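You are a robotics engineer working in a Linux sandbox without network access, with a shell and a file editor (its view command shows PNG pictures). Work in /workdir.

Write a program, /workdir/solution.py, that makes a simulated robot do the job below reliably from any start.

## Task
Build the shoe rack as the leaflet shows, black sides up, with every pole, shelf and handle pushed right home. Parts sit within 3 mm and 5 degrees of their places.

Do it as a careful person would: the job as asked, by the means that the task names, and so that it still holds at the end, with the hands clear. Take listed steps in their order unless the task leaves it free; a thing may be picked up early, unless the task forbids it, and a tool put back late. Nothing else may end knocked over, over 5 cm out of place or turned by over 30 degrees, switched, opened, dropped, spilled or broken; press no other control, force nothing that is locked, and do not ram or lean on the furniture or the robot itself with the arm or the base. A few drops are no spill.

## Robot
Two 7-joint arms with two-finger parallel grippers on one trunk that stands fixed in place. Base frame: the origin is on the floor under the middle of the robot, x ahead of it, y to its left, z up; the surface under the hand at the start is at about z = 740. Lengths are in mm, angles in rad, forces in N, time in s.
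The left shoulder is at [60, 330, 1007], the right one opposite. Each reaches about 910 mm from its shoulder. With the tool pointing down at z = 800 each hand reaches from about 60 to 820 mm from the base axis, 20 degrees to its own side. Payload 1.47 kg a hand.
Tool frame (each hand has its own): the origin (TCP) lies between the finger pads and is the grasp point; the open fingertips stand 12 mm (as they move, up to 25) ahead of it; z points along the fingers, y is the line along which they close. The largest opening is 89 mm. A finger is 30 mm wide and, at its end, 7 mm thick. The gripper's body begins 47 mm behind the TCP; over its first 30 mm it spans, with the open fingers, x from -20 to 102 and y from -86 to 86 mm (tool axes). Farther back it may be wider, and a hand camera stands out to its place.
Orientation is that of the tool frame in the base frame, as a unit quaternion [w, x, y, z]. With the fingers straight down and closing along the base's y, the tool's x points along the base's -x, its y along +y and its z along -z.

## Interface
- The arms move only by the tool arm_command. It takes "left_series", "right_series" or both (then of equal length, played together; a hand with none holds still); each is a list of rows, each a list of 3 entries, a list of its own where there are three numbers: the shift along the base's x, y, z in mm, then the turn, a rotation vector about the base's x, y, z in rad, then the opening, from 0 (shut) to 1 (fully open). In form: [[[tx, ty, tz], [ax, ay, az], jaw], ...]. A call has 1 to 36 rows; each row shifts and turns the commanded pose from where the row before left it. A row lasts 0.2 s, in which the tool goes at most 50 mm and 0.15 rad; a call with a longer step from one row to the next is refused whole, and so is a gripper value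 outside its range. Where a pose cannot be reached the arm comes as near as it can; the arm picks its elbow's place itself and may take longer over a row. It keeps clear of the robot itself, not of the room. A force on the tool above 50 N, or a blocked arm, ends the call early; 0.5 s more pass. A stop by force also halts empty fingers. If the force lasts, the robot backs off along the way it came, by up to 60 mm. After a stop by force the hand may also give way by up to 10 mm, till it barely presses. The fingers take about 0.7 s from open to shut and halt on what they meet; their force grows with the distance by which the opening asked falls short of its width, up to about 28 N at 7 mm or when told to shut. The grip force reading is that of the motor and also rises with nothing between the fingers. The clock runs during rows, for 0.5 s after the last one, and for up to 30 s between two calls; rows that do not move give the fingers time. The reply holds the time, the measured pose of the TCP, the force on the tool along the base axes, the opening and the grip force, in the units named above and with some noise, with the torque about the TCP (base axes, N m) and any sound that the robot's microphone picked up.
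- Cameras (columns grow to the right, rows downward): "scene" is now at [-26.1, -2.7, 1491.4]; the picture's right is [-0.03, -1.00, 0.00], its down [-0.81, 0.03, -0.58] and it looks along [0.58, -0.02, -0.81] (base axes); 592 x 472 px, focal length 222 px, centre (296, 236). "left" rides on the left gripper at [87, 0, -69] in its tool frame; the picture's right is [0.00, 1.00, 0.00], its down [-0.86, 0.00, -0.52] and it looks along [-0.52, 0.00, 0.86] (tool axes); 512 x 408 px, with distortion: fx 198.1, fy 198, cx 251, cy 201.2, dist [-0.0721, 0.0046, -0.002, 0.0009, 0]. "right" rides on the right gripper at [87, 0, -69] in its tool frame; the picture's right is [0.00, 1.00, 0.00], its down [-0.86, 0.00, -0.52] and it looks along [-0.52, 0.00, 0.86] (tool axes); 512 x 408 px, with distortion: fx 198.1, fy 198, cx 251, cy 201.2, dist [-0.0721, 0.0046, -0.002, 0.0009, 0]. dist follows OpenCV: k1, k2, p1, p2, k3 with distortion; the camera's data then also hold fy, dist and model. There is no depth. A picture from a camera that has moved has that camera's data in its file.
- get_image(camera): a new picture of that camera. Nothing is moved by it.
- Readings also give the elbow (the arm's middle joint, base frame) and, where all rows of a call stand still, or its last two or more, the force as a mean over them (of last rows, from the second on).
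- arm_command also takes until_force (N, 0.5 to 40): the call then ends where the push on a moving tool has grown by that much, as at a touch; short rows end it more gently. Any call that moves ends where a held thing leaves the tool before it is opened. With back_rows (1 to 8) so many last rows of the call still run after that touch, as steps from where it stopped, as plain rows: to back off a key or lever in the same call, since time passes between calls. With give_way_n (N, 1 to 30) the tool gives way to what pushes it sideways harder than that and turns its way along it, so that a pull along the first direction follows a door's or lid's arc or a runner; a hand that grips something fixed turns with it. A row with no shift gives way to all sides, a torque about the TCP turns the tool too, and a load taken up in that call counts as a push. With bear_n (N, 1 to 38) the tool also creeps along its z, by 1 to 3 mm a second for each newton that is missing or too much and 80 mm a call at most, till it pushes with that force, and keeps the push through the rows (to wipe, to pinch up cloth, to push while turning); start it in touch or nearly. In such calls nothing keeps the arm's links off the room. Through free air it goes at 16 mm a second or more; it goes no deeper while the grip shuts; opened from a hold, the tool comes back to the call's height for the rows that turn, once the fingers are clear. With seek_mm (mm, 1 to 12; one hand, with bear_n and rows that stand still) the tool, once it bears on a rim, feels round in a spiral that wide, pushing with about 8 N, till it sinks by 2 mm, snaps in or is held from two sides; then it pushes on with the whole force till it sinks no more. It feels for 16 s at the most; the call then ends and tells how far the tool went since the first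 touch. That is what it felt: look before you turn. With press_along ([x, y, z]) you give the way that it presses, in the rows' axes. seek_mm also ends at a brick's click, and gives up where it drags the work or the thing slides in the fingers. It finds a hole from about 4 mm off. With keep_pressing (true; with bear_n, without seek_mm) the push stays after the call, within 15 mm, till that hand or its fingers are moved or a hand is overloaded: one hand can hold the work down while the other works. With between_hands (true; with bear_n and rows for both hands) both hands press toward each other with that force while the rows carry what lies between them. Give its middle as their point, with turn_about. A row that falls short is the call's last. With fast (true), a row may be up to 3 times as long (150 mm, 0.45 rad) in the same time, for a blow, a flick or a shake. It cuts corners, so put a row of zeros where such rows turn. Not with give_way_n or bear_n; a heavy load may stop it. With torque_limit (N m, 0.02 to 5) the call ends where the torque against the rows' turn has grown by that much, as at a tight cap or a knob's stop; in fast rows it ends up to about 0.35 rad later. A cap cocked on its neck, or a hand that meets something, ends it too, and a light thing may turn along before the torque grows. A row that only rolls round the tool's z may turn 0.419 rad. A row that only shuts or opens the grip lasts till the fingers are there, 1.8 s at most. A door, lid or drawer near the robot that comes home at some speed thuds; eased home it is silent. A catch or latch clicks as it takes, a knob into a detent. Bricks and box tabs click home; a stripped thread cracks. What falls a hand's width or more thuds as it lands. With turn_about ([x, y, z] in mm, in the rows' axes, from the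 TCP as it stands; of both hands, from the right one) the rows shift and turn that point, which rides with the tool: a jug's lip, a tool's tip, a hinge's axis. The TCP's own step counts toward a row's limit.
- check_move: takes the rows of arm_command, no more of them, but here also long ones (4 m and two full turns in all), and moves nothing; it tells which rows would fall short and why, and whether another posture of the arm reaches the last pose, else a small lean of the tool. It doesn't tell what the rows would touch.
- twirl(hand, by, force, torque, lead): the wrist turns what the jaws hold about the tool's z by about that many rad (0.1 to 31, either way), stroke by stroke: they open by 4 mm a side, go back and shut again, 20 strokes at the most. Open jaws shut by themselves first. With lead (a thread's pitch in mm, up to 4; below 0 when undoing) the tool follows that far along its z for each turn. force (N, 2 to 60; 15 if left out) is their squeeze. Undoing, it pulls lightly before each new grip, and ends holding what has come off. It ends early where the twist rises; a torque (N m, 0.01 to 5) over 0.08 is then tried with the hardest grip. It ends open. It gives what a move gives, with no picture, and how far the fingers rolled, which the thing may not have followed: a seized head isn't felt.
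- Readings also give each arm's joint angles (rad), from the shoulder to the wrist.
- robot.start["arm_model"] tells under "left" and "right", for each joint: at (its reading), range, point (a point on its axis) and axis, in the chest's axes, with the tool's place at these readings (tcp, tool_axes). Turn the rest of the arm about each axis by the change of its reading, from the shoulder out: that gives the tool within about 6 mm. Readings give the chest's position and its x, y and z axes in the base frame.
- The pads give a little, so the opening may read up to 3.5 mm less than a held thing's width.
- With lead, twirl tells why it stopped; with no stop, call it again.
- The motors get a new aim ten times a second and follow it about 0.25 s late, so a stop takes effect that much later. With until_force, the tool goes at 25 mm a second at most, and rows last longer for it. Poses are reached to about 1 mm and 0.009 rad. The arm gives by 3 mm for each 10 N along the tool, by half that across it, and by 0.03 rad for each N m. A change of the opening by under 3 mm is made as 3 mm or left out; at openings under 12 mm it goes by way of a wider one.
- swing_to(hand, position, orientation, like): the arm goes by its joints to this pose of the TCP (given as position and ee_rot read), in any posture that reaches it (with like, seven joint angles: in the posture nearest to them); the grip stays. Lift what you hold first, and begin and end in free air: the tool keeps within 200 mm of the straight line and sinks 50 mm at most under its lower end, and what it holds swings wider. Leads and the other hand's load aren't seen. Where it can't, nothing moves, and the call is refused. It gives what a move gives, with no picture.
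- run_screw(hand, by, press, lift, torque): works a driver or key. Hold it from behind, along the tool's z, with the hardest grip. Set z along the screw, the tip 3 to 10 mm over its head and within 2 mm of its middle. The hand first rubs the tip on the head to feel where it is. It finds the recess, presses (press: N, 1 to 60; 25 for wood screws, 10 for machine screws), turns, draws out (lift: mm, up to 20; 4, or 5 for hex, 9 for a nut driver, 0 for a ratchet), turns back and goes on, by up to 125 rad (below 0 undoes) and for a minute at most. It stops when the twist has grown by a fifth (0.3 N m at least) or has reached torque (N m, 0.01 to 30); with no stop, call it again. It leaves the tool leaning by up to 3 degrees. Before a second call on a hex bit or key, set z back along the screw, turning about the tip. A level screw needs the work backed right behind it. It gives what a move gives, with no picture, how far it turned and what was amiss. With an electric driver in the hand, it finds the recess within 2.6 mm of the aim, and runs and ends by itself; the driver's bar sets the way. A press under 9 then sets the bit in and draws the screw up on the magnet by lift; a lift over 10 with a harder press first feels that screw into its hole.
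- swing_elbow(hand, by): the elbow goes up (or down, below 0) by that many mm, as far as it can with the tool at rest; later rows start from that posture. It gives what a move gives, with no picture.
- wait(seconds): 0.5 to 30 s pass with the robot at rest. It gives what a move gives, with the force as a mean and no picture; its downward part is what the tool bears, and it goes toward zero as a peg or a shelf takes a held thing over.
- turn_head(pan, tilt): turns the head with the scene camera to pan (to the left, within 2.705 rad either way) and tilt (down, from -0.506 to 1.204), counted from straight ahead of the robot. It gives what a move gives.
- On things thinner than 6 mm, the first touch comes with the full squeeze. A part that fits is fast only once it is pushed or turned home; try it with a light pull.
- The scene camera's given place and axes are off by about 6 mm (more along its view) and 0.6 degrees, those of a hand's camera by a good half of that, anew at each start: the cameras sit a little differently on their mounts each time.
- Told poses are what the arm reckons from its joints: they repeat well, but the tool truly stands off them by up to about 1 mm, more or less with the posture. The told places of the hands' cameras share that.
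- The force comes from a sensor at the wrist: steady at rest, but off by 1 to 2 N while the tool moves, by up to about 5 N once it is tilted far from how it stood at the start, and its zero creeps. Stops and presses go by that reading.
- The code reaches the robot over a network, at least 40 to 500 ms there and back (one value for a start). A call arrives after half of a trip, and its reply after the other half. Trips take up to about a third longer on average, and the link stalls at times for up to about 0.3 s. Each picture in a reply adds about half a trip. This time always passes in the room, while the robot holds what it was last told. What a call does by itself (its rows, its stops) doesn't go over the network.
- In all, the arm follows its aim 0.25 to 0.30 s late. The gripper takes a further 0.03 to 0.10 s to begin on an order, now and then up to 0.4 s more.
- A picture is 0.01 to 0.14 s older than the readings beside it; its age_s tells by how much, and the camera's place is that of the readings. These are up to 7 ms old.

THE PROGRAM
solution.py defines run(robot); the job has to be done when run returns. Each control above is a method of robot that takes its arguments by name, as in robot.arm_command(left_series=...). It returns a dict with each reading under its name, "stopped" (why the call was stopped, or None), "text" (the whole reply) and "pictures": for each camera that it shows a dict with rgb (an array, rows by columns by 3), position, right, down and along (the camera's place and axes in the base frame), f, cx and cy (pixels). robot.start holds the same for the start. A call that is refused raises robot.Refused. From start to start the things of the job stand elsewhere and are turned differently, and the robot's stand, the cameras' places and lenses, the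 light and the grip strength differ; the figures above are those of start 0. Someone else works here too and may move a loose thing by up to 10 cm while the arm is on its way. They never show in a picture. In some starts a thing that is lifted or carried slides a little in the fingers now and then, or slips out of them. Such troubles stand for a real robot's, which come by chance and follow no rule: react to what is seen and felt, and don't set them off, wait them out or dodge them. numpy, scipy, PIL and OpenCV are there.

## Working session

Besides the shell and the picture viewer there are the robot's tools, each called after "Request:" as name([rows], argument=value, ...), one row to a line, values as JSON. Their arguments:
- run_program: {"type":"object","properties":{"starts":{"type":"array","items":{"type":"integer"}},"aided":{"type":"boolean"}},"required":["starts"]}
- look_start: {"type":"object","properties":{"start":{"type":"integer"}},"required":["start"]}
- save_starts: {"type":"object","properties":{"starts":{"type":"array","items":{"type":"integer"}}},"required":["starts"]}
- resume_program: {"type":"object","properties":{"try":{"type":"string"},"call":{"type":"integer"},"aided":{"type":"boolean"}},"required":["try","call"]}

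Start 0 reads:
clock: 0.0
left_position: [425.0, 184.2, 1043.3]
left_ee_rot: [0.0, -0.001, 1.0, 0.0]
left_contact_force: [0.0, 0.0, 0.0]
left_wrist_torque: [0.0, 0.0, 0.0]
left_opening: 88.9
left_finger_force: 0.1
left_joint angles: [0.682, -0.304, -0.262, 2.121, -0.08, 1.316, -2.688]
left_elbow: [38.0, 365.0, 1302.0]
right_position: [400.1, -232.7, 1042.3]
right_ee_rot: [0.001, 0.0, 1.0, 0.0]
right_contact_force: [0.0, 0.0, 0.0]
right_wrist_torque: [0.0, 0.0, 0.0]
right_opening: 88.9
right_finger_force: 0.0
right_joint angles: [1.333, -0.677, -0.787, 2.213, -0.463, 1.457, -2.414]
right_elbow: [60.2, -489.1, 1258.9]
chest position: [-0.0, -0.1, 1007.1]
chest axes: [[1.0, 0.0004, 0.0], [-0.0004, 1.0, 0.0], [0.0, 0.0, 1.0]]
head pan, tilt: [-0.035, 0.953]
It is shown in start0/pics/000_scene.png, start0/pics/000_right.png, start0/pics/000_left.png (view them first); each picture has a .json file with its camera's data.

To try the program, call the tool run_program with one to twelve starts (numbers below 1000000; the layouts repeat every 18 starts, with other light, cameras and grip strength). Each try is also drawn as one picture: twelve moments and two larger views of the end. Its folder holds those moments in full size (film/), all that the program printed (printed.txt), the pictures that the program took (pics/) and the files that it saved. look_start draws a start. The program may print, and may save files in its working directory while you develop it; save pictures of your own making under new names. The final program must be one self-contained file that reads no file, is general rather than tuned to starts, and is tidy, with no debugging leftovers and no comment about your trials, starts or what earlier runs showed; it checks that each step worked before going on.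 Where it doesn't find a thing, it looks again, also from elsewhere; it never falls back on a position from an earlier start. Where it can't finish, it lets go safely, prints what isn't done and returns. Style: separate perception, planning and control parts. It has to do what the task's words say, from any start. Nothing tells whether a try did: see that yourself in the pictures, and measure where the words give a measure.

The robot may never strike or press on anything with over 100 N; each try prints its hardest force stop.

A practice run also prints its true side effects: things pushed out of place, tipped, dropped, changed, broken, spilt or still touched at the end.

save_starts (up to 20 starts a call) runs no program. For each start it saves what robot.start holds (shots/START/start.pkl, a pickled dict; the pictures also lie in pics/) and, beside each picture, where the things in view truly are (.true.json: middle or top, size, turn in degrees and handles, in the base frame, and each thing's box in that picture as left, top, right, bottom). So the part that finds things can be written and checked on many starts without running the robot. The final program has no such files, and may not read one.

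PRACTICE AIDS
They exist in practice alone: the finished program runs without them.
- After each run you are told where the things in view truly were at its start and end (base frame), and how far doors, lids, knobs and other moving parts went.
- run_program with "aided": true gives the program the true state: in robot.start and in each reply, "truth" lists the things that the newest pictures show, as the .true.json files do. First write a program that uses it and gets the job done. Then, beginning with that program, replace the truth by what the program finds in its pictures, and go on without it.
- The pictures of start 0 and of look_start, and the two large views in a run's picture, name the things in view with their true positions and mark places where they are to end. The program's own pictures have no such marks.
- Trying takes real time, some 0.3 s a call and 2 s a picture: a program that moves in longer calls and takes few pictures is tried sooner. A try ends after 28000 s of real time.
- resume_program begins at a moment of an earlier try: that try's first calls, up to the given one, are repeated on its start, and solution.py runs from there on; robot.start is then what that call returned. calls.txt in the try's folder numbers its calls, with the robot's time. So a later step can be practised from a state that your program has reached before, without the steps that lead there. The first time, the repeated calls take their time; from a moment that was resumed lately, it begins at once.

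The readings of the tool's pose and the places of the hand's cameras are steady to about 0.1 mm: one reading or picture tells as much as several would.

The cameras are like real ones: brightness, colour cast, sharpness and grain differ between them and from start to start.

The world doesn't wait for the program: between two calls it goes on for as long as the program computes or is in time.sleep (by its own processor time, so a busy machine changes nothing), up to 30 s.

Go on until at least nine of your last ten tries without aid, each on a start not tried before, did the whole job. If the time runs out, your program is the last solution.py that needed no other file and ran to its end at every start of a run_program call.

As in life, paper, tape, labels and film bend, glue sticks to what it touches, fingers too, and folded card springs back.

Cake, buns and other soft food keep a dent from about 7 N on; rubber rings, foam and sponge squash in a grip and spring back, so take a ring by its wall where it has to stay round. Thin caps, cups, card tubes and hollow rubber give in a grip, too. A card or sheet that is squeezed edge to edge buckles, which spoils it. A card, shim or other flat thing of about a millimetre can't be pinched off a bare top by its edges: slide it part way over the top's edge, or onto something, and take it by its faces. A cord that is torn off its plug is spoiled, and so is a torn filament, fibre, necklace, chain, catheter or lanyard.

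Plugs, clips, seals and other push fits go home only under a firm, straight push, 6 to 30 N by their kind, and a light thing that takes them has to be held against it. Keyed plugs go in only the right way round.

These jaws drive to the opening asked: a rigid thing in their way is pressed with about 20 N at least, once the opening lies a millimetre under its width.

```bash
cd /workdir; ls -laR . | head -50; nproc; free -g; python3 -c "import cv2, numpy, scipy; print(cv2.__version__, numpy.__version__, scipy.__version__)"; cat start0/pics/*.json
```

```text
.:
total 16
drwxr-xr-x  4 agent agent 4096 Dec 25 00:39 .
drwxr-xr-x 22 root  root  4096 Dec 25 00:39 ..
drwxr-xr-x  2 agent agent 4096 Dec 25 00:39 pics
drwxr-xr-x  3 agent agent 4096 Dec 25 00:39 start0

./pics:
total 8
drwxr-xr-x 2 agent agent 4096 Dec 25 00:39 .
drwxr-xr-x 4 agent agent 4096 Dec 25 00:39 ..

./start0:
total 12
drwxr-xr-x 3 agent agent 4096 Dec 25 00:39 .
drwxr-xr-x 4 agent agent 4096 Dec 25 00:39 ..
drwxr-xr-x 2 agent agent 4096 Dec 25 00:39 pics

./start0/pics:
total 1012
drwxr-xr-x 2 agent agent   4096 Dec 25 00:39 .
drwxr-xr-x 3 agent agent   4096 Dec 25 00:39 ..
-rw-r--r-- 1 agent agent    271 Jan  1  1970 000_left.json
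-rw-r--r-- 1 agent agent 310674 Jan  1  1970 000_left.png
-rw-r--r-- 1 agent agent    270 Jan  1  1970 000_right.json
-rw-r--r-- 1 agent agent 346082 Jan  1  1970 000_right.png
-rw-r--r-- 1 agent agent    196 Jan  1  1970 000_scene.json
-rw-r--r-- 1 agent agent 354915 Jan  1  1970 000_scene.png
2
               total        used        free      shared  buff/cache   available
Mem:               3           0           3           0           0           3
Swap:              0           0           0
4.12.0 2.3.5 1.16.1
{"position": [340.0, 184.6, 1113.3], "right": [-0.0026, 1.0, -0.0005], "down": [0.8553, 0.0025, 0.5181], "along": [0.5181, 0.001, -0.8553], "f": 198.1, "cx": 251.0, "cy": 201.2, "fy": 198.0, "dist": [-0.0721, 0.0046, -0.002, 0.0009, 0], "model": "radial", "age_s": 0.031}{"position": [314.3, -232.6, 1112.0], "right": [-0.0008, 1.0, -0.0004], "down": [0.8548, 0.0009, 0.5188], "along": [0.5188, 0.0, -0.8548], "f": 198.1, "cx": 251.0, "cy": 201.2, "fy": 198.0, "dist": [-0.0721, 0.0046, -0.002, 0.0009, 0], "model": "radial", "age_s": 0.029}{"position": [-26.1, -2.7, 1491.4], "right": [-0.0348, -0.9994, 0.0], "down": [-0.8142, 0.0284, -0.5799], "along": [0.5796, -0.0202, -0.8147], "f": 221.9, "cx": 296.0, "cy": 236.0, "age_s": 0.039}
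```

View /workdir/start0/pics/000_scene.png

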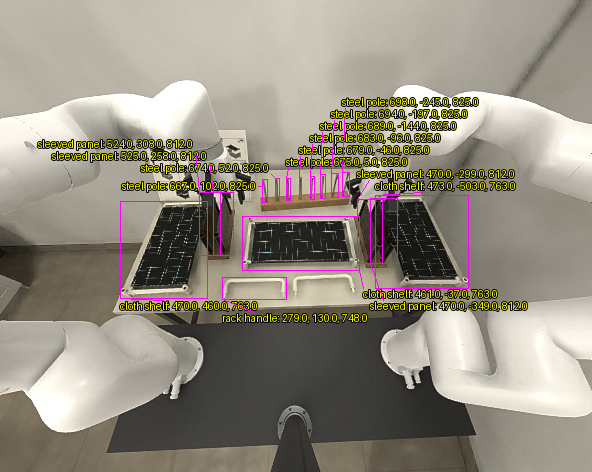

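View /workdir/start0/pics/000_right.png

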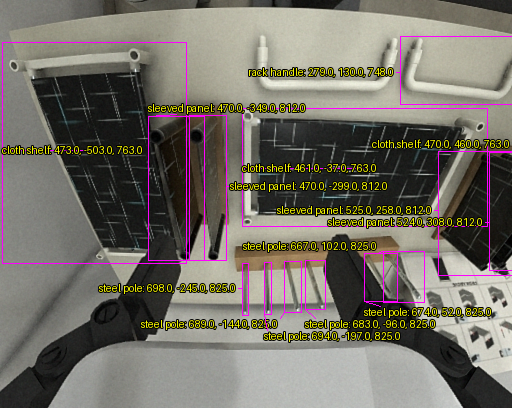

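View /workdir/start0/pics/000_left.png

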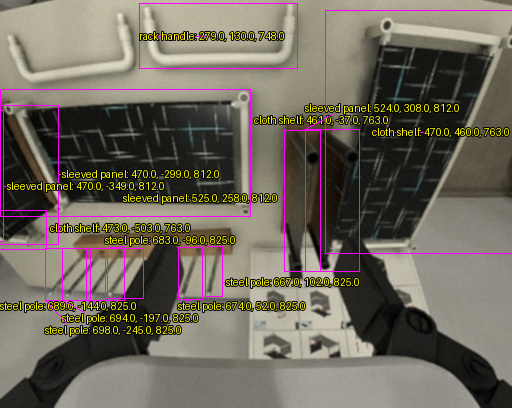

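Request:
save_starts(starts=[0,1,2,3,4,5,6,7,8,9,10,11,12,13,14,15,16,17])

```text
shots/0: start.pkl, pics/000_scene.true.json, pics/000_right.true.json, pics/000_left.true.json
shots/1: start.pkl, pics/000_scene.true.json, pics/000_right.true.json, pics/000_left.true.json
shots/2: start.pkl, pics/000_scene.true.json, pics/000_right.true.json, pics/000_left.true.json
shots/3: start.pkl, pics/000_scene.true.json, pics/000_right.true.json, pics/000_left.true.json
shots/4: start.pkl, pics/000_scene.true.json, pics/000_right.true.json, pics/000_left.true.json
shots/5: start.pkl, pics/000_scene.true.json, pics/000_right.true.json, pics/000_left.true.json
shots/6: start.pkl, pics/000_scene.true.json, pics/000_right.true.json, pics/000_left.true.json
shots/7: start.pkl, pics/000_scene.true.json, pics/000_right.true.json, pics/000_left.true.json
shots/8: start.pkl, pics/000_scene.true.json, pics/000_right.true.json, pics/000_left.true.json
shots/9: start.pkl, pics/000_scene.true.json, pics/000_right.true.json, pics/000_left.true.json
shots/10: start.pkl, pics/000_scene.true.json, pics/000_right.true.json, pics/000_left.true.json
shots/11: start.pkl, pics/000_scene.true.json, pics/000_right.true.json, pics/000_left.true.json
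shots/12: start.pkl, pics/000_scene.true.json, pics/000_right.true.json, pics/000_left.true.json
shots/13: start.pkl, pics/000_scene.true.json, pics/000_right.true.json, pics/000_left.true.json
shots/14: start.pkl, pics/000_scene.true.json, pics/000_right.true.json, pics/000_left.true.json
shots/15: start.pkl, pics/000_scene.true.json, pics/000_right.true.json, pics/000_left.true.json
shots/16: start.pkl, pics/000_scene.true.json, pics/000_right.true.json, pics/000_left.true.json
shots/17: start.pkl, pics/000_scene.true.json, pics/000_right.true.json, pics/000_left.true.json
```

Request:
look_start(start=1)

```text
clock: 0.0
left_position: [430.5, 169.9, 1011.4]
left_ee_rot: [0.0, 0.0, 1.0, 0.0]
left_contact_force: [0.0, 0.0, 0.0]
left_wrist_torque: [0.0, 0.0, 0.0]
left_opening: 88.8
left_finger_force: 0.1
left_joint angles: [0.684, -0.255, -0.248, 2.169, -0.066, 1.22, -2.676]
left_elbow: [49.2, 355.9, 1303.2]
right_position: [417.5, -199.8, 1041.1]
right_ee_rot: [0.001, 0.0, 1.0, 0.0]
right_contact_force: [0.0, 0.0, 0.0]
right_wrist_torque: [0.0, 0.0, 0.0]
right_opening: 88.8
right_finger_force: 0.1
right_joint angles: [1.414, -0.559, -0.84, 2.147, -0.412, 1.405, -2.412]
right_elbow: [79.0, -460.0, 1274.0]
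chest position: [-0.0, -0.1, 1007.0]
chest axes: [[1.0, 0.0004, 0.0], [-0.0004, 1.0, 0.0], [0.0, 0.0, 1.0]]
head pan, tilt: [-0.031, 0.937]
pictures: runs/002_start1/pics/000_scene.png, runs/002_start1/pics/000_right.png, runs/002_start1/pics/000_left.png
```

```bash
cd /workdir; ls -R shots/0 runs; cat shots/0/pics/000_scene.true.json; echo; python3 -c "
import pickle
d=pickle.load(open('shots/0/start.pkl','rb'))
for k,v in d.items():
    if k=='pictures':
        for c,p in v.items(): print(c,{a:(b if a!='rgb' else b.shape) for a,b in p.items()})
    else: print(k,repr(v))
"
```

```text
runs:
002_start1

runs/002_start1:
pics

runs/002_start1/pics:
000_left.json
000_left.png
000_right.json
000_right.png
000_scene.json
000_scene.png

shots/0:
pics
start.pkl

shots/0/pics:
000_left.json
000_left.png
000_left.true.json
000_right.json
000_right.png
000_right.true.json
000_scene.json
000_scene.png
000_scene.true.json
{"time_s": 0.0, "things": [{"name": "cloth shelf", "centre": [461.0, -37.0, 763.0], "size": [423.0, 219.0, 46.0], "yaw": -90.0, "tilt": 0, "foot_top_z": [740.0, 786.0], "box": [242, 216, 359, 270]}, {"name": "cloth shelf", "centre": [470.0, 460.0, 763.0], "size": [423.0, 219.0, 46.0], "yaw": 1.0, "tilt": 0, "foot_top_z": [740.0, 786.0], "box": [120, 201, 207, 298]}, {"name": "cloth shelf", "centre": [473.0, -503.0, 763.0], "size": [423.0, 219.0, 46.0], "yaw": -1.0, "tilt": 0, "foot_top_z": [740.0, 786.0], "box": [375, 195, 468, 288]}, {"name": "steel pole", "centre": [667.0, 102.0, 825.0], "size": [10.0, 10.0, 158.0], "yaw": -86.0, "tilt": 2, "foot_top_z": [746.0, 904.0], "box": [262, 179, 267, 202]}, {"name": "steel pole", "centre": [674.0, 52.0, 825.0], "size": [10.0, 10.0, 158.0], "yaw": -86.0, "tilt": 2, "foot_top_z": [746.0, 904.0], "box": [275, 178, 279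, 201]}, {"name": "steel pole", "centre": [675.0, 5.0, 825.0], "size": [10.0, 10.0, 158.0], "yaw": -86.0, "tilt": 2, "foot_top_z": [746.0, 904.0], "box": [286, 178, 290, 200]}, {"name": "steel pole", "centre": [679.0, -46.0, 825.0], "size": [10.0, 10.0, 158.0], "yaw": -86.0, "tilt": 2, "foot_top_z": [746.0, 904.0], "box": [299, 177, 301, 199]}, {"name": "sleeved panel", "centre": [525.0, 258.0, 812.0], "size": [19.0, 222.0, 120.0], "yaw": -88.0, "tilt": 0, "foot_top_z": [752.0, 872.0], "box": [213, 192, 233, 255]}, {"name": "sleeved panel", "centre": [470.0, -299.0, 812.0], "size": [19.0, 222.0, 120.0], "yaw": -90.0, "tilt": 0, "foot_top_z": [752.0, 872.0], "box": [357, 199, 382, 263]}, {"name": "steel pole", "centre": [683.0, -96.0, 825.0], "size": [10.0, 10.0, 158.0], "yaw": -86.0, "tilt": 2, "foot_top_z": [746.0, 904.0], "box": [310, 176, 314, 199]}, {"name": "steel pole", "centre": [689.0, -144.0, 825.0], "size": [10.0, 10.0, 158.0], "yaw": -86.0, "tilt": 2, "foot_top_z": [746.0, 904.0], "box": [320, 174, 325, 198]}, {"name": "steel pole", "centre": [694.0, -197.0, 825.0], "size": [10.0, 10.0, 158.0], "yaw": -86.0, "tilt": 2, "foot_top_z": [746.0, 904.0], "box": [331, 173, 338, 197]}, {"name": "steel pole", "centre": [698.0, -245.0, 825.0], "size": [10.0, 10.0, 158.0], "yaw": -86.0, "tilt": 2, "foot_top_z": [746.0, 904.0], "box": [342, 172, 349, 196]}, {"name": "sleeved panel", "centre": [524.0, 308.0, 812.0], "size": [19.0, 222.0, 120.0], "yaw": -88.0, "tilt": 0, "foot_top_z": [752.0, 872.0], "box": [199, 192, 220, 255]}, {"name": "sleeved panel", "centre": [470.0, -349.0, 812.0], "size": [19.0, 222.0, 120.0], "yaw": -90.0, "tilt": 0, "foot_top_z": [752.0, 872.0], "box": [370, 198, 397, 263]}, {"name": "rack handle", "centre": [279.0, 130.0, 748.0], "size": [17.0, 220.0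, 78.0], "yaw": -1.0, "tilt": 92, "foot_top_z": [739.0, 758.0], "box": [222, 277, 286, 299]}]}
stopped None
text 'clock: 0.0\nleft_position: [425.0, 184.2, 1043.3]\nleft_ee_rot: [0.0, -0.001, 1.0, 0.0]\nleft_contact_force: [0.0, 0.0, 0.0]\nleft_wrist_torque: [0.0, 0.0, 0.0]\nleft_opening: 88.9\nleft_finger_force: 0.1\nleft_joint angles: [0.682, -0.304, -0.262, 2.121, -0.08, 1.316, -2.688]\nleft_elbow: [38.0, 365.0, 1302.0]\nright_position: [400.1, -232.7, 1042.3]\nright_ee_rot: [0.001, 0.0, 1.0, 0.0]\nright_contact_force: [0.0, 0.0, 0.0]\nright_wrist_torque: [0.0, 0.0, 0.0]\nright_opening: 88.9\nright_finger_force: 0.0\nright_joint angles: [1.333, -0.677, -0.787, 2.213, -0.463, 1.457, -2.414]\nright_elbow: [60.2, -489.1, 1258.9]\nchest position: [-0.0, -0.1, 1007.1]\nchest axes: [[1.0, 0.0004, 0.0], [-0.0004, 1.0, 0.0], [0.0, 0.0, 1.0]]\nhead pan, tilt: [-0.035, 0.953]'
clock 0.0
left_position [425.0, 184.2, 1043.3]
left_ee_rot [0.0, -0.001, 1.0, 0.0]
left_contact_force [0.0, 0.0, 0.0]
left_wrist_torque [0.0, 0.0, 0.0]
left_opening 88.9
left_finger_force 0.1
left_joint angles [0.682, -0.304, -0.262, 2.121, -0.08, 1.316, -2.688]
left_elbow [38.0, 365.0, 1302.0]
right_position [400.1, -232.7, 1042.3]
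right_ee_rot [0.001, 0.0, 1.0, 0.0]
right_contact_force [0.0, 0.0, 0.0]
right_wrist_torque [0.0, 0.0, 0.0]
right_opening 88.9
right_finger_force 0.0
right_joint angles [1.333, -0.677, -0.787, 2.213, -0.463, 1.457, -2.414]
right_elbow [60.2, -489.1, 1258.9]
chest position [-0.0, -0.1, 1007.1]
chest axes [[1.0, 0.0004, 0.0], [-0.0004, 1.0, 0.0], [0.0, 0.0, 1.0]]
head pan, tilt [-0.035, 0.953]
scene {'position': array([ -26.1,   -2.7, 1491.4]), 'right': array([-0.0348, -0.9994,  0.    ]), 'down': array([-0.8142,  0.0284, -0.5799]), 'along': array([ 0.5796, -0.0202, -0.8147]), 'f': 221.9, 'cx': 296.0, 'cy': 236.0, 'age_s': 0.039, 'rgb': (472, 592, 3)}
right {'position': array([ 314.3, -232.6, 1112. ]), 'right': array([-8.e-04,  1.e+00, -4.e-04]), 'down': array([0.8548, 0.0009, 0.5188]), 'along': array([ 0.5188,  0.    , -0.8548]), 'f': 198.1, 'cx': 251.0, 'cy': 201.2, 'fy': 198.0, 'dist': array([-0.0721,  0.0046, -0.002 ,  0.0009,  0.    ]), 'model': 'radial', 'age_s': 0.029, 'rgb': (408, 512, 3)}
left {'position': array([ 340. ,  184.6, 1113.3]), 'right': array([-2.6e-03,  1.0e+00, -5.0e-04]), 'down': array([0.8553, 0.0025, 0.5181]), 'along': array([ 0.5181,  0.001 , -0.8553]), 'f': 198.1, 'cx': 251.0, 'cy': 201.2, 'fy': 198.0, 'dist': array([-0.0721,  0.0046, -0.002 ,  0.0009,  0.    ]), 'model': 'radial', 'age_s': 0.031, 'rgb': (408, 512, 3)}
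arm_model {'left': {'at': [0.68242, -0.30299, -0.2618, 2.11988, -0.07994, 1.31563, -2.68763], 'range': [[-3.05433, 3.05433], [-2.02458, 2.05949], [-3.05433, 3.05433], [-0.05236, 3.15905], [-3.05433, 3.05433], [-1.65806, 3.10669], [-3.05433, 3.05433]], 'point': [[60.0, 330.0, 0.0], [60.0, 330.0, 0.0], [-7.8, 385.1, 279.7], [38.3, 365.2, 294.8], [356.6, 217.4, 283.1], [356.6, 217.4, 283.1], [425.0, 184.2, 186.2]], 'axis': [[0.0, 0.0, -1.0], [0.6307, 0.776, 0.0], [0.2315, -0.1882, -0.9545], [0.4174, 0.9054, -0.0772], [-0.8704, 0.4228, 0.2523], [0.437, 0.8995, 0.0], [-0.0001, 0.0, 1.0]], 'slides': [False, False, False, False, False, False, False], 'tcp': [425.0, 184.2, 36.4], 'tool_axes': [[-1.0, -0.0018, -0.0001], [-0.0018, 1.0, 0.0], [0.0001, 0.0, -1.0]]}, 'right': {'at': [1.33413, -0.67649, -0.78662, 2.2129, -0.46286, 1.457, -2.41431], 'range': [[-3.05433, 3.05433], [-2.02458, 2.05949], [-3.05433, 3.05433], [-0.05236, 3.15905], [-3.05433, 3.05433], [-1.65806, 3.10669], [-3.05433, 3.05433]], 'point': [[60.0, -330.0, 0.0], [60.0, -330.0, 0.0], [17.0, -508.3, 228.5], [59.9, -488.9, 251.7], [343.0, -283.4, 282.0], [343.0, -283.4, 282.0], [399.9, -232.9, 185.0]], 'axis': [[0.0, 0.0, 1.0], [-0.9721, 0.2344, 0.0], [-0.1467, -0.6087, 0.7797], [-0.5573, 0.7022, 0.4432], [0.7424, 0.6604, -0.1128], [-0.6647, 0.7471, -0.0006], [0.001, 0.0001, -1.0]], 'slides': [False, False, False, False, False, False, False], 'tcp': [400.0, -232.9, 35.2], 'tool_axes': [[-1.0, 0.0003, -0.0009], [0.0003, 1.0, 0.0001], [0.001, 0.0001, -1.0]]}}
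```

View /workdir/runs/002_start1/pics/000_scene.png

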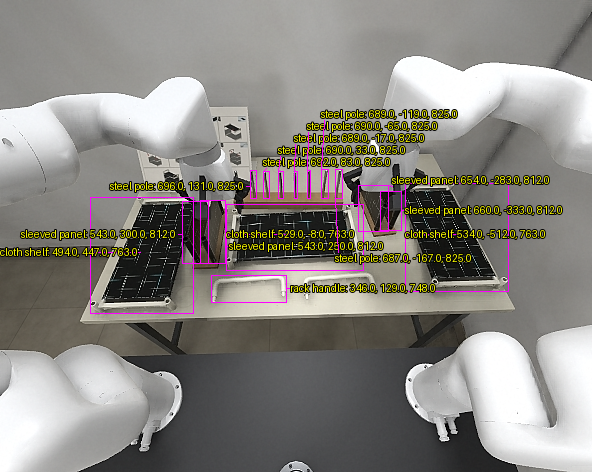

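```bash
cd /workdir; mkdir -p tmp tools; cat > tools/layouts.py <<'E'
import json,glob
for s in range(18):
    th={}
    for c in ['scene','left','right']:
        for t in json.load(open(f'shots/{s}/pics/000_{c}.true.json'))['things']:
            th[(t['name'],tuple(t['centre']))]=t
    print('--',s)
    for n in sorted(set(k[0] for k in th)):
        L=sorted([t for k,t in th.items() if k[0]==n],key=lambda t:t['centre'][1])
        print(n,set(tuple(t['size']) for t in L),' '.join('(%d,%d,%d|%d,%d)'%(*t['centre'],t['yaw'],t['tilt']) for t in L))
E
python3 tools/layouts.py
python3 -c "
import cv2,numpy as np
ims=[cv2.imread(f'shots/{s}/pics/000_scene.png')[90:350,70:520] for s in range(18)]
for k in range(2):
    cv2.imwrite(f'tmp/m{k}.png',np.vstack([np.hstack(ims[k*9+i*3:k*9+i*3+3]) for i in range(3)]))
"
```

```text
-- 0
cloth shelf {(423.0, 219.0, 46.0)} (473,-503,763|-1,0) (461,-37,763|-90,0) (470,460,763|1,0)
rack handle {(17.0, 220.0, 78.0)} (279,130,748|-1,92)
sleeved panel {(19.0, 222.0, 120.0)} (470,-349,812|-90,0) (470,-299,812|-90,0) (525,258,812|-88,0) (524,308,812|-88,0)
steel pole {(10.0, 10.0, 158.0)} (698,-245,825|-86,2) (694,-197,825|-86,2) (689,-144,825|-86,2) (683,-96,825|-86,2) (679,-46,825|-86,2) (675,5,825|-86,2) (674,52,825|-86,2) (667,102,825|-86,2)
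-- 1
cloth shelf {(423.0, 219.0, 46.0)} (534,-512,763|0,0) (529,-8,763|-88,0) (494,447,763|0,0)
rack handle {(17.0, 220.0, 78.0)} (346,129,748|3,92)
sleeved panel {(19.0, 222.0, 120.0)} (660,-333,812|-83,0) (654,-283,812|-83,0) (543,250,812|-90,0) (543,300,812|-90,0)
steel pole {(10.0, 10.0, 158.0)} (687,-167,825|-92,2) (689,-119,825|-92,2) (690,-65,825|-92,2) (689,-17,825|-92,2) (690,33,825|-92,2) (692,83,825|-92,2) (696,131,825|-92,2) (695,181,825|-92,2)
-- 2
cloth shelf {(423.0, 219.0, 46.0)} (472,-548,763|3,0) (501,-74,763|-92,0) (471,409,763|0,0)
rack handle {(17.0, 220.0, 78.0)} (293,71,748|0,92)
sleeved panel {(19.0, 222.0, 120.0)} (492,-383,812|-92,0) (494,-333,812|-92,0) (476,186,812|-94,0) (480,236,812|-94,0)
steel pole {(10.0, 10.0, 158.0)} (662,-276,825|-91,2) (663,-228,825|-91,2) (662,-174,825|-91,2) (660,-126,825|-91,2) (661,-76,825|-91,2) (662,-25,825|-91,2) (665,22,825|-91,2) (663,73,825|-91,2)
-- 3
cloth shelf {(423.0, 219.0, 46.0)} (504,-453,763|-1,0) (482,37,763|-92,0) (468,514,763|1,0)
rack handle {(17.0, 220.0, 78.0)} (281,183,748|6,92)
sleeved panel {(19.0, 222.0, 120.0)} (534,-290,812|-88,0) (533,-240,812|-88,0) (549,298,812|-92,0) (550,348,812|-92,0)
steel pole {(10.0, 10.0, 158.0)} (669,-167,825|-94,2) (672,-120,825|-94,2) (675,-66,825|-94,2) (675,-18,825|-94,2) (679,32,825|-94,2) (682,83,825|-94,2) (688,130,825|-94,2) (689,180,825|-94,2)
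-- 4
cloth shelf {(423.0, 219.0, 46.0)} (490,-511,763|0,0) (484,-45,763|-90,0) (479,466,763|1,0)
rack handle {(17.0, 220.0, 78.0)} (294,97,748|-4,92)
sleeved panel {(19.0, 222.0, 120.0)} (457,-351,812|-91,0) (458,-301,812|-91,0) (494,240,812|-98,0) (501,290,812|-98,0)
steel pole {(10.0, 10.0, 158.0)} (672,-225,825|-92,2) (674,-177,825|-93,2) (675,-123,825|-92,2) (674,-75,825|-92,2) (676,-25,825|-92,2) (678,26,825|-92,2) (683,73,825|-92,2) (683,124,825|-93,2)
-- 5
cloth shelf {(423.0, 219.0, 46.0)} (662,-508,763|-179,0) (486,-18,763|-89,0) (475,455,763|0,0)
rack handle {(17.0, 220.0, 78.0)} (301,123,748|3,92)
sleeved panel {(19.0, 222.0, 120.0)} (485,-336,812|-85,0) (480,-287,812|-85,0) (562,248,812|-97,0) (568,298,812|-97,0)
steel pole {(10.0, 10.0, 158.0)} (651,-173,825|-90,2) (651,-125,825|-90,2) (650,-71,825|-90,2) (648,-23,825|-90,2) (648,27,825|-90,2) (648,78,825|-90,2) (650,125,825|-90,2) (648,176,825|-90,2)
-- 6
cloth shelf {(423.0, 219.0, 46.0)} (446,-478,763|1,0) (480,-13,763|-92,0) (468,462,763|-2,0)
rack handle {(17.0, 220.0, 78.0)} (297,164,748|0,92)
sleeved panel {(19.0, 222.0, 120.0)} (509,-322,812|-86,0) (505,-272,812|-86,0) (519,245,812|-86,0) (516,294,812|-86,0)
steel pole {(10.0, 10.0, 158.0)} (693,-203,825|-92,2) (695,-155,825|-92,2) (695,-101,825|-92,2) (694,-53,825|-92,2) (695,-3,825|-92,2) (697,48,825|-92,2) (700,95,825|-92,2) (699,145,825|-92,2)
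-- 7
cloth shelf {(423.0, 219.0, 46.0)} (486,-493,763|0,0) (477,-14,763|-93,0) (475,455,763|0,0)
rack handle {(17.0, 220.0, 78.0)} (267,124,748|0,92)
sleeved panel {(19.0, 222.0, 120.0)} (512,-339,812|-85,0) (507,-289,812|-85,0) (500,247,812|-85,0) (496,296,812|-85,0)
steel pole {(10.0, 10.0, 158.0)} (763,-211,825|-71,2) (748,-166,825|-71,2) (729,-115,825|-71,2) (711,-70,825|-71,2) (695,-23,825|-71,2) (678,25,825|-71,2) (665,70,825|-71,2) (647,117,825|-71,2)
-- 8
cloth shelf {(423.0, 219.0, 46.0)} (501,-504,763|2,0) (476,-22,763|-90,0) (481,455,763|-178,0)
rack handle {(17.0, 220.0, 78.0)} (285,97,748|3,92)
sleeved panel {(19.0, 222.0, 120.0)} (552,-326,812|-89,0) (551,-276,812|-89,0) (475,251,812|-92,0) (476,301,812|-92,0)
steel pole {(10.0, 10.0, 158.0)} (670,-205,825|-98,2) (677,-158,825|-98,2) (683,-104,825|-98,2) (687,-56,825|-98,2) (694,-7,825|-98,2) (701,44,825|-98,2) (710,90,825|-98,2) (715,141,825|-98,2)
-- 9
cloth shelf {(423.0, 219.0, 46.0)} (462,-534,763|7,0) (480,-70,763|-90,0) (475,405,763|0,0)
rack handle {(17.0, 220.0, 78.0)} (292,93,748|-6,92)
sleeved panel {(19.0, 222.0, 120.0)} (551,-365,812|-91,0) (552,-315,812|-91,0) (555,204,812|-86,0) (552,254,812|-86,0)
steel pole {(10.0, 10.0, 158.0)} (650,-254,825|-93,2) (653,-206,825|-93,2) (655,-152,825|-93,2) (655,-104,825|-93,2) (657,-54,825|-93,2) (660,-3,825|-93,2) (665,44,825|-93,2) (665,95,825|-93,2)
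-- 10
cloth shelf {(423.0, 219.0, 46.0)} (549,-495,763|0,0) (480,-20,763|-90,0) (446,461,763|-3,0)
rack handle {(17.0, 220.0, 78.0)} (299,176,748|-9,92)
sleeved panel {(19.0, 222.0, 120.0)} (527,-337,812|-85,0) (523,-288,812|-85,0) (524,239,812|-97,0) (530,289,812|-97,0)
steel pole {(10.0, 10.0, 158.0)} (657,-208,825|-97,2) (663,-161,825|-97,2) (668,-107,825|-97,2) (671,-59,825|-97,2) (677,-9,825|-97,2) (683,41,825|-97,2) (691,88,825|-97,2) (695,138,825|-97,2)
-- 11
cloth shelf {(423.0, 219.0, 46.0)} (504,-596,763|4,0) (474,-136,763|-90,0) (481,337,763|-1,0)
rack handle {(17.0, 220.0, 78.0)} (282,2,748|-6,92)
sleeved panel {(19.0, 222.0, 120.0)} (522,-432,812|-91,0) (522,-382,812|-91,0) (552,135,812|-91,0) (553,185,812|-91,0)
steel pole {(10.0, 10.0, 158.0)} (681,-307,825|-91,2) (682,-259,825|-91,2) (681,-205,825|-91,2) (680,-157,825|-91,2) (681,-107,825|-91,2) (681,-56,825|-91,2) (685,-9,825|-91,2) (683,42,825|-91,2)
-- 12
cloth shelf {(423.0, 219.0, 46.0)} (562,-409,763|-178,0) (498,65,763|-91,0) (472,522,763|0,0)
rack handle {(17.0, 220.0, 78.0)} (294,208,748|-1,92)
sleeved panel {(19.0, 222.0, 120.0)} (505,-246,812|-96,0) (510,-196,812|-96,0) (483,327,812|-91,0) (484,377,812|-91,0)
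steel pole {(10.0, 10.0, 158.0)} (681,-152,825|-96,2) (687,-105,825|-97,2) (692,-51,825|-96,2) (694,-3,825|-96,2) (700,47,825|-96,2) (706,97,825|-96,2) (713,144,825|-96,2) (717,195,825|-97,2)
-- 13
cloth shelf {(423.0, 219.0, 46.0)} (454,-497,763|0,0) (510,-30,763|-94,0) (441,461,763|2,0)
rack handle {(17.0, 220.0, 78.0)} (286,122,748|-9,92)
sleeved panel {(19.0, 222.0, 120.0)} (615,-344,812|-86,0) (612,-294,812|-86,0) (487,245,812|-99,0) (494,294,812|-99,0)
steel pole {(10.0, 10.0, 158.0)} (727,-221,825|-82,2) (721,-173,825|-82,2) (712,-120,825|-82,2) (703,-73,825|-82,2) (696,-23,825|-82,2) (690,27,825|-82,2) (686,74,825|-82,2) (676,124,825|-82,2)
-- 14
cloth shelf {(423.0, 219.0, 46.0)} (456,-394,763|4,0) (488,80,763|-98,0) (475,555,763|0,0)
rack handle {(17.0, 220.0, 78.0)} (279,196,748|0,92)
sleeved panel {(19.0, 222.0, 120.0)} (483,-231,812|-92,0) (484,-181,812|-92,0) (465,359,812|-92,0) (467,409,812|-92,0)
steel pole {(10.0, 10.0, 158.0)} (683,-185,825|-94,2) (687,-137,825|-94,2) (690,-83,825|-94,2) (690,-35,825|-94,2) (694,15,825|-94,2) (698,65,825|-94,2) (704,112,825|-94,2) (705,163,825|-94,2)
-- 15
cloth shelf {(423.0, 219.0, 46.0)} (556,-379,763|-1,0) (467,98,763|-91,0) (447,572,763|0,0)
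rack handle {(17.0, 220.0, 78.0)} (270,186,748|1,92)
sleeved panel {(19.0, 222.0, 120.0)} (500,-235,812|-90,0) (500,-185,812|-90,0) (514,358,812|-88,0) (512,408,812|-88,0)
steel pole {(10.0, 10.0, 158.0)} (669,-208,825|-94,2) (673,-160,825|-95,2) (676,-106,825|-94,2) (677,-58,825|-94,2) (681,-8,825|-94,2) (684,42,825|-94,2) (690,89,825|-94,2) (692,140,825|-94,2)
-- 16
cloth shelf {(423.0, 219.0, 46.0)} (529,-478,763|0,0) (480,-20,763|-90,0) (481,435,763|1,0)
rack handle {(17.0, 220.0, 78.0)} (307,171,748|3,92)
sleeved panel {(19.0, 222.0, 120.0)} (493,-320,812|-89,0) (492,-270,812|-89,0) (504,231,812|-87,0) (502,281,812|-87,0)
steel pole {(10.0, 10.0, 158.0)} (685,-181,825|-87,2) (683,-133,825|-88,2) (680,-79,825|-87,2) (675,-31,825|-87,2) (673,19,825|-87,2) (670,70,825|-87,2) (671,117,825|-87,2) (666,167,825|-87,2)
-- 17
cloth shelf {(423.0, 219.0, 46.0)} (632,-586,763|-1,0) (530,-120,763|-90,0) (529,360,763|1,0)
rack handle {(17.0, 220.0, 78.0)} (337,23,748|9,92)
sleeved panel {(19.0, 222.0, 120.0)} (622,-436,812|-92,0) (624,-386,812|-92,0) (569,153,812|-94,0) (572,203,812|-94,0)
steel pole {(10.0, 10.0, 158.0)} (758,-313,825|-79,2) (749,-266,825|-79,2) (737,-214,825|-79,2) (725,-167,825|-79,2) (715,-118,825|-79,2) (705,-68,825|-79,2) (699,-21,825|-79,2) (686,28,825|-79,2)
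```

View /workdir/tmp/m0.png

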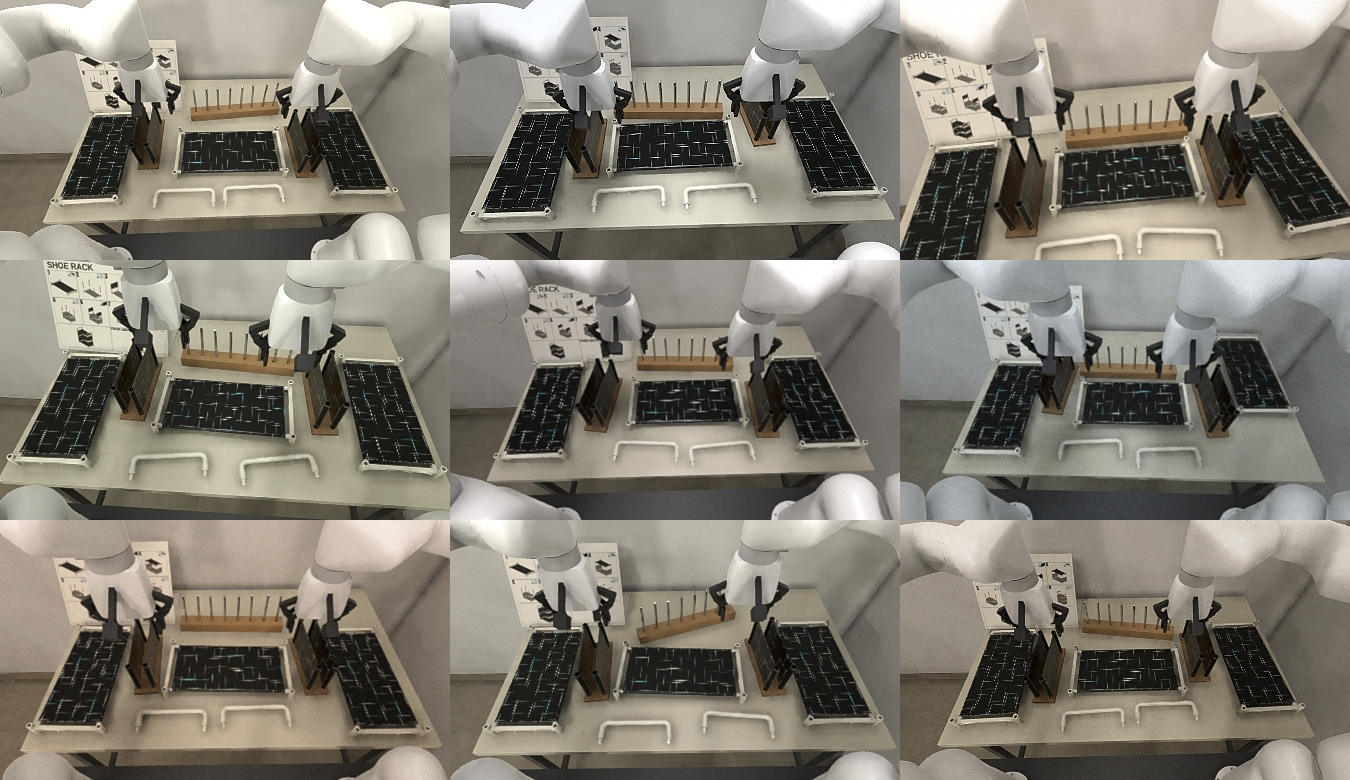

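View /workdir/tmp/m1.png

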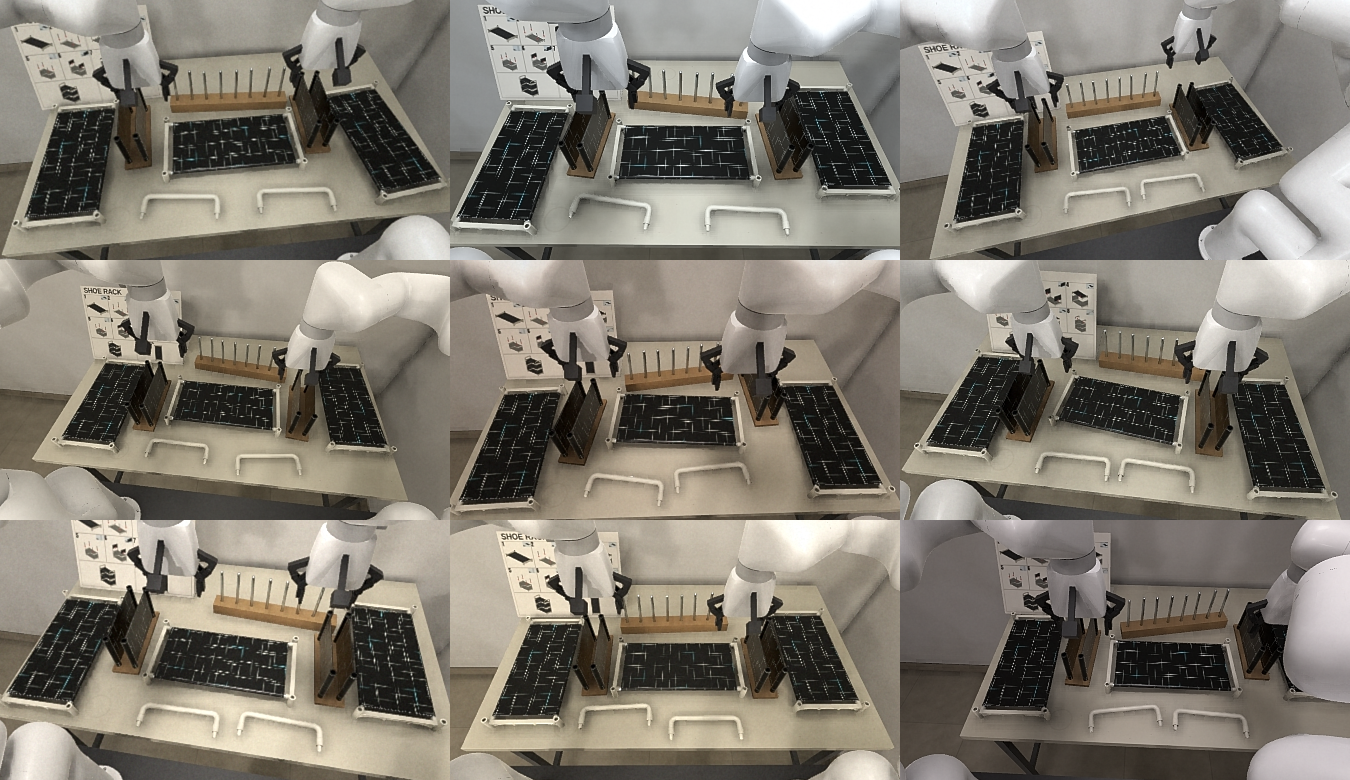

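```bash
cd /workdir; cat > tools/explib.py <<'E'
import numpy as np, cv2, pickle, json
from scipy.spatial.transform import Rotation as Rot
DOWN=Rot.from_quat([0,1,0,0])
def rz(a): return Rot.from_rotvec([0,0,np.radians(a)])
def ry(a): return Rot.from_rotvec([0,np.radians(a),0])
def rx(a): return Rot.from_rotvec([np.radians(a),0,0])
class X:
    def __init__(s,robot):
        s.r=robot; s.last=robot.start; s.jaw={h:robot.start[h+'_opening']/89 for h in ('left','right')}; s.n=0
        for h in s.jaw:
            if s.jaw[h]>0.98: s.jaw[h]=1.0
            elif robot.start[h+'_finger_force']>10: s.jaw[h]=0.0
    def pose(s,h):
        q=s.last[h+'_ee_rot']; return np.array(s.last[h+'_position'],float),Rot.from_quat([q[1],q[2],q[3],q[0]])
    def rows(s,h,p,R,step=40,jaw=None):
        p0,R0=s.pose(h)
        if R is None: R=R0
        d=np.array(p,float)-p0; rv=(R*R0.inv()).as_rotvec()
        n=int(max(1,np.ceil(np.linalg.norm(d)/step),np.ceil(np.linalg.norm(rv)/0.14)))
        if jaw is not None: s.jaw[h]=jaw
        return [[(d/n).tolist(),(rv/n).tolist(),s.jaw[h]] for _ in range(n)]
    def cmd(s,verbose=False,**kw):
        s.last=s.r.arm_command(**kw)
        if verbose: print(s.last['text'])
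        elif s.last['stopped']: print('STOPPED',s.last['stopped'])
        return s.last
    def go(s,h,p,R=None,step=40,jaw=None,verbose=False,**kw):
        rows=s.rows(h,p,R,step,jaw)
        for i in range(0,len(rows),36):
            r=s.cmd(verbose,**{h+'_series':rows[i:i+36]},**kw)
        pp,RR=s.pose(h)
        print(h,'to',np.round(p,1),'at',pp,'rerr',None if R is None else np.round((R*RR.inv()).magnitude(),3),'F',r[h+'_contact_force'],'T',r[h+'_wrist_torque'],'open',r[h+'_opening'],r[h+'_finger_force'],'t',r['clock'])
        return r
    def grip(s,h,j):
        s.jaw[h]=j
        r=s.cmd(**{h+'_series':[[[0,0,0],[0,0,0],j]]*3})
        print(h,'grip',r[h+'_opening'],r[h+'_finger_force'],'F',r[h+'_contact_force'])
        return r
    def pic(s,c,name):
        r=s.r.get_image(camera=c); p=r['pictures'][c]
        d=dict(p); d['reply']={k:v for k,v in r.items() if k!='pictures'}
        pickle.dump(d,open(name+'.pkl','wb'))
        cv2.imwrite(name+'.png',p['rgb'][:,:,::-1]); return r
E
cat tools/explib.py > solution.py; cat >> solution.py <<'E'
def run(robot):
    x=X(robot)
    print(robot.start.get('truth'))
    x.go('left',[430,330,1100],DOWN,verbose=True)
    print(x.last.keys(), x.last['pictures'].keys())
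    x.go('left',[560,330,1050],ry(-50)*DOWN)
    r=x.pic('left','leaf0'); print(r.keys(), r['text'])
    x.go('left',[640,330,1020],ry(-50)*DOWN)
    x.pic('left','leaf1')
    x.go('left',[430,330,1100],DOWN)
    x.go('left',[461,165,900],DOWN); x.pic('left','sh0')
    x.go('left',[390,165,850],DOWN); x.pic('left','sh1')
    x.go('left',[300,130,830],DOWN); x.pic('left','h0')
    x.go('left',[300,130,1000],DOWN)
    x.go('left',[470,283,960],DOWN); x.pic('left','p0')
    x.go('left',[470,283,1000],DOWN)
    x.go('left',[620,50,970],DOWN); x.pic('left','pole0')
    x.go('left',[300,500,1100],DOWN)
    x.go('right',[300,-500,1100],DOWN)
    x.pic('scene','scene0')
E
```

```text
(no output)
```

Request:
run_program(starts=[0], aided=true)

```text
start 0: the program ran to its end; ended at 26 s after 21 calls; force stops 0; side effects: none; picture: runs/003_start0/film.png
truly, at the start (base frame, mm): cloth shelf middle [461.0, -37.0, 763.0], turned -90.0 degrees; cloth shelf middle [470.0, 460.0, 763.0], turned 1.0 degrees; cloth shelf middle [473.0, -503.0, 763.0], turned -1.0 degrees; steel pole middle [667.0, 102.0, 825.0], turned -86.0 degrees; steel pole middle [674.0, 52.0, 825.0], turned -86.0 degrees; steel pole middle [675.0, 5.0, 825.0], turned -86.0 degrees; steel pole middle [679.0, -46.0, 825.0], turned -86.0 degrees; sleeved panel middle [525.0, 258.0, 812.0], turned -88.0 degrees; sleeved panel middle [470.0, -299.0, 812.0], turned -90.0 degrees; steel pole middle [683.0, -96.0, 825.0], turned -86.0 degrees; steel pole middle [689.0, -144.0, 825.0], turned -86.0 degrees; steel pole middle [694.0, -197.0, 825.0], turned -86.0 degrees; steel pole middle [698.0, -245.0, 825.0], turned -86.0 degrees; sleeved panel middle [524.0, 308.0, 812.0],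 turned -88.0 degrees; sleeved panel middle [470.0, -349.0, 812.0], turned -90.0 degrees; rack handle middle [279.0, 130.0, 748.0], turned -1.0 degrees
truly, at the end (base frame, mm): cloth shelf middle [461.0, -37.0, 763.0], turned -90.0 degrees; cloth shelf middle [470.0, 460.0, 763.0], turned 1.0 degrees; cloth shelf middle [473.0, -503.0, 763.0], turned -1.0 degrees; steel pole middle [667.0, 102.0, 825.0], turned -86.0 degrees; steel pole middle [674.0, 52.0, 825.0], turned -86.0 degrees; steel pole middle [675.0, 5.0, 825.0], turned -86.0 degrees; steel pole middle [679.0, -46.0, 825.0], turned -86.0 degrees; sleeved panel middle [525.0, 258.0, 812.0], turned -88.0 degrees; sleeved panel middle [470.0, -299.0, 812.0], turned -90.0 degrees; steel pole middle [683.0, -96.0, 825.0], turned -86.0 degrees; steel pole middle [689.0, -144.0, 825.0], turned -86.0 degrees; steel pole middle [694.0, -197.0, 825.0], turned -86.0 degrees; steel pole middle [698.0, -245.0, 825.0], turned -86.0 degrees; sleeved panel middle [524.0, 308.0, 812.0], turned -88.0 degrees; sleeved panel middle [470.0, -349.0, 812.0], turned -90.0 degrees; rack handle middle [279.0, 130.0, 748.0], turned -1.0 degrees
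ue: [-0.02, 0.02, 0.0]
right_opening: 88.9
right_finger_force: 0.0
right_joint angles: [1.335, -0.675, -0.787, 2.213, -0.463, 1.457, -2.414]
right_elbow: [60.2, -489.1, 1258.9]
left joints allow a turn about the tool's z of: [1.047, -6.283]
chest position: [0.1, -0.1, 1007.1]
chest axes: [[1.0, 0.0001, -0.0001], [-0.0001, 1.0, 0.0], [0.0001, 0.0, 1.0]]
head pan, tilt: [-0.035, 0.953]
left to [ 430  330 1100] at [ 430.   330.2 1099.9] rerr 0.003 F [0.1, 0.3, -0.3] T [-0.05, 0.0, -0.01] open 88.9 0.0 t 1.4
dict_keys(['stopped', 'text', 'clock', 'left_position', 'left_ee_rot', 'left_contact_force', 'left_wrist_torque', 'left_opening', 'left_finger_force', 'left_joint angles', 'left_elbow', 'right_position', 'right_ee_rot', 'right_contact_force', 'right_wrist_torque', 'right_opening', 'right_finger_force', 'right_joint angles', 'right_elbow', "left joints allow a turn about the tool's z of", 'chest position', 'chest axes', 'head pan, tilt', 'truth', 'pictures']) dict_keys([])
left to [ 560  330 1050] at [ 559.8  330.  1051.5] rerr 0.007 F [-0.5, -0.3, 0.3] T [0.02, -0.01, 0.03] open 88.9 0.1 t 3.4
dict_keys(['stopped', 'text', 'taken', 'truth', 'pictures']) taken
left to [ 640  330 1020] at [ 640.1  329.9 1019.4] rerr 0.007 F [-0.2, -0.4, 0.3] T [0.03, 0.02, 0.03] open 88.9 0.1 t 4.9
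left to [ 430  330 1100] at [ 429.5  330.7 1099.9] rerr 0.004 F [0.1, 0.3, 0.0] T [-0.04, 0.03, 0.0] open 88.9 0.0 t 7.2
left to [461 165 900] at [461.7 164.5 899.1] rerr 0.005 F [0.0, 0.2, 0.3] T [-0.03, -0.01, 0.0] open 88.9 0.1 t 9.2
left to [390 165 850] at [389.4 165.1 849.8] rerr 0.002 F [-0.4, 0.0, 0.1] T [0.0, -0.06, -0.01] open 88.9 0.0 t 10.5
left to [300 130 830] at [299.6 130.1 830.6] rerr 0.008 F [0.0, 0.5, 0.3] T [-0.07, 0.01, -0.01] open 88.9 0.1 t 11.8
left to [ 300  130 1000] at [301.1 129.9 999.8] rerr 0.011 F [0.1, 0.3, 0.0] T [-0.04, 0.03, -0.01] open 88.9 0.0 t 13.6
left to [470 283 960] at [469.1 282.3 960.1] rerr 0.006 F [0.0, 0.5, 0.1] T [-0.08, 0.0, 0.0] open 88.9 0.0 t 16.2
left to [ 470  283 1000] at [ 470.1  282.4 1000. ] rerr 0.007 F [-0.4, 0.4, 0.4] T [-0.06, -0.05, -0.01] open 88.9 0.1 t 17.1
left to [620  50 970] at [620.9  50.9 969.9] rerr 0.006 F [0.0, 0.2, 0.3] T [-0.03, 0.0, 0.0] open 88.9 0.0 t 19.2
left to [ 300  500 1100] at [ 299.7  498.7 1101.3] rerr 0.009 F [-0.1, -0.2, 0.1] T [0.03, -0.01, 0.0] open 88.9 0.1 t 23.7
right to [ 300 -500 1100] at [ 299.4 -500.5 1099.3] rerr 0.006 F [0.3, 0.3, 0.1] T [-0.03, 0.05, -0.01] open 88.9 0.2 t 25.9
```

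```bash
cd /workdir; ls -R runs/003_start0 | head -80; cat runs/003_start0/calls.txt; cat > tools/up.py <<'E'
import sys,cv2,numpy as np
# up.py out scale [rot] files...
out=sys.argv[1]; sc=float(sys.argv[2]); ims=[]
for f in sys.argv[3:]:
    crop=None
    if ':' in f: f,c=f.split(':'); crop=[int(v) for v in c.split(',')]
    im=cv2.imread(f)
    if crop: im=im[crop[1]:crop[3],crop[0]:crop[2]]
    if im.shape[1]!=592 or crop: im=im[::-1,::-1] if 'scene' not in f and 'film' not in f else im
    ims.append(cv2.resize(im,None,fx=sc,fy=sc,interpolation=cv2.INTER_CUBIC))
H=max(i.shape[0] for i in ims); W=max(i.shape[1] for i in ims)
ims=[cv2.copyMakeBorder(i,0,H-i.shape[0],0,W-i.shape[1],0) for i in ims]
nc=max(1,min(len(ims),1700//W))
while len(ims)%nc: ims.append(ims[0]*0)
cv2.imwrite(out,np.vstack([np.hstack(ims[i:i+nc]) for i in range(0,len(ims),nc)]))
E
R=runs/003_start0; python3 tools/up.py tmp/a.png 2.5 $R/leaf0.png;python3 tools/up.py tmp/b.png 2.5 $R/leaf1.png
```

```text
runs/003_start0:
calls.txt
film
film.png
h0.pkl
h0.png
leaf0.pkl
leaf0.png
leaf1.pkl
leaf1.png
p0.pkl
p0.png
pics
pole0.pkl
pole0.png
printed.txt
scene0.pkl
scene0.png
sh0.pkl
sh0.png
sh1.pkl
sh1.png
solution.py

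runs/003_start0/film:
00_0s.png
01_7s.png
02_7s.png
03_14s.png
04_14s.png
05_19s.png
06_19s.png
07_26s.png
08_26s.png
09_26s.png
10_26s.png
11_26s.png

runs/003_start0/pics:
000_left.json
000_left.png
000_right.json
000_right.png
000_scene.json
000_scene.png
003_left.json
003_left.png
005_left.json
005_left.png
009_left.json
009_left.png
011_left.json
011_left.png
013_left.json
013_left.png
017_left.json
017_left.png
021_left.json
021_left.png
025_scene.json
025_scene.png
1 1.4 s arm_command
2 3.4 s arm_command
3 3.5 s get_image
4 4.9 s arm_command
5 5.0 s get_image
6 7.2 s arm_command
7 9.2 s arm_command
8 9.2 s get_image
9 10.5 s arm_command
10 10.6 s get_image
11 11.8 s arm_command
12 11.9 s get_image
13 13.6 s arm_command
14 16.2 s arm_command
15 16.3 s get_image
16 17.1 s arm_command
17 19.2 s arm_command
18 19.2 s get_image
19 23.7 s arm_command
20 25.9 s arm_command
21 25.9 s get_image
```

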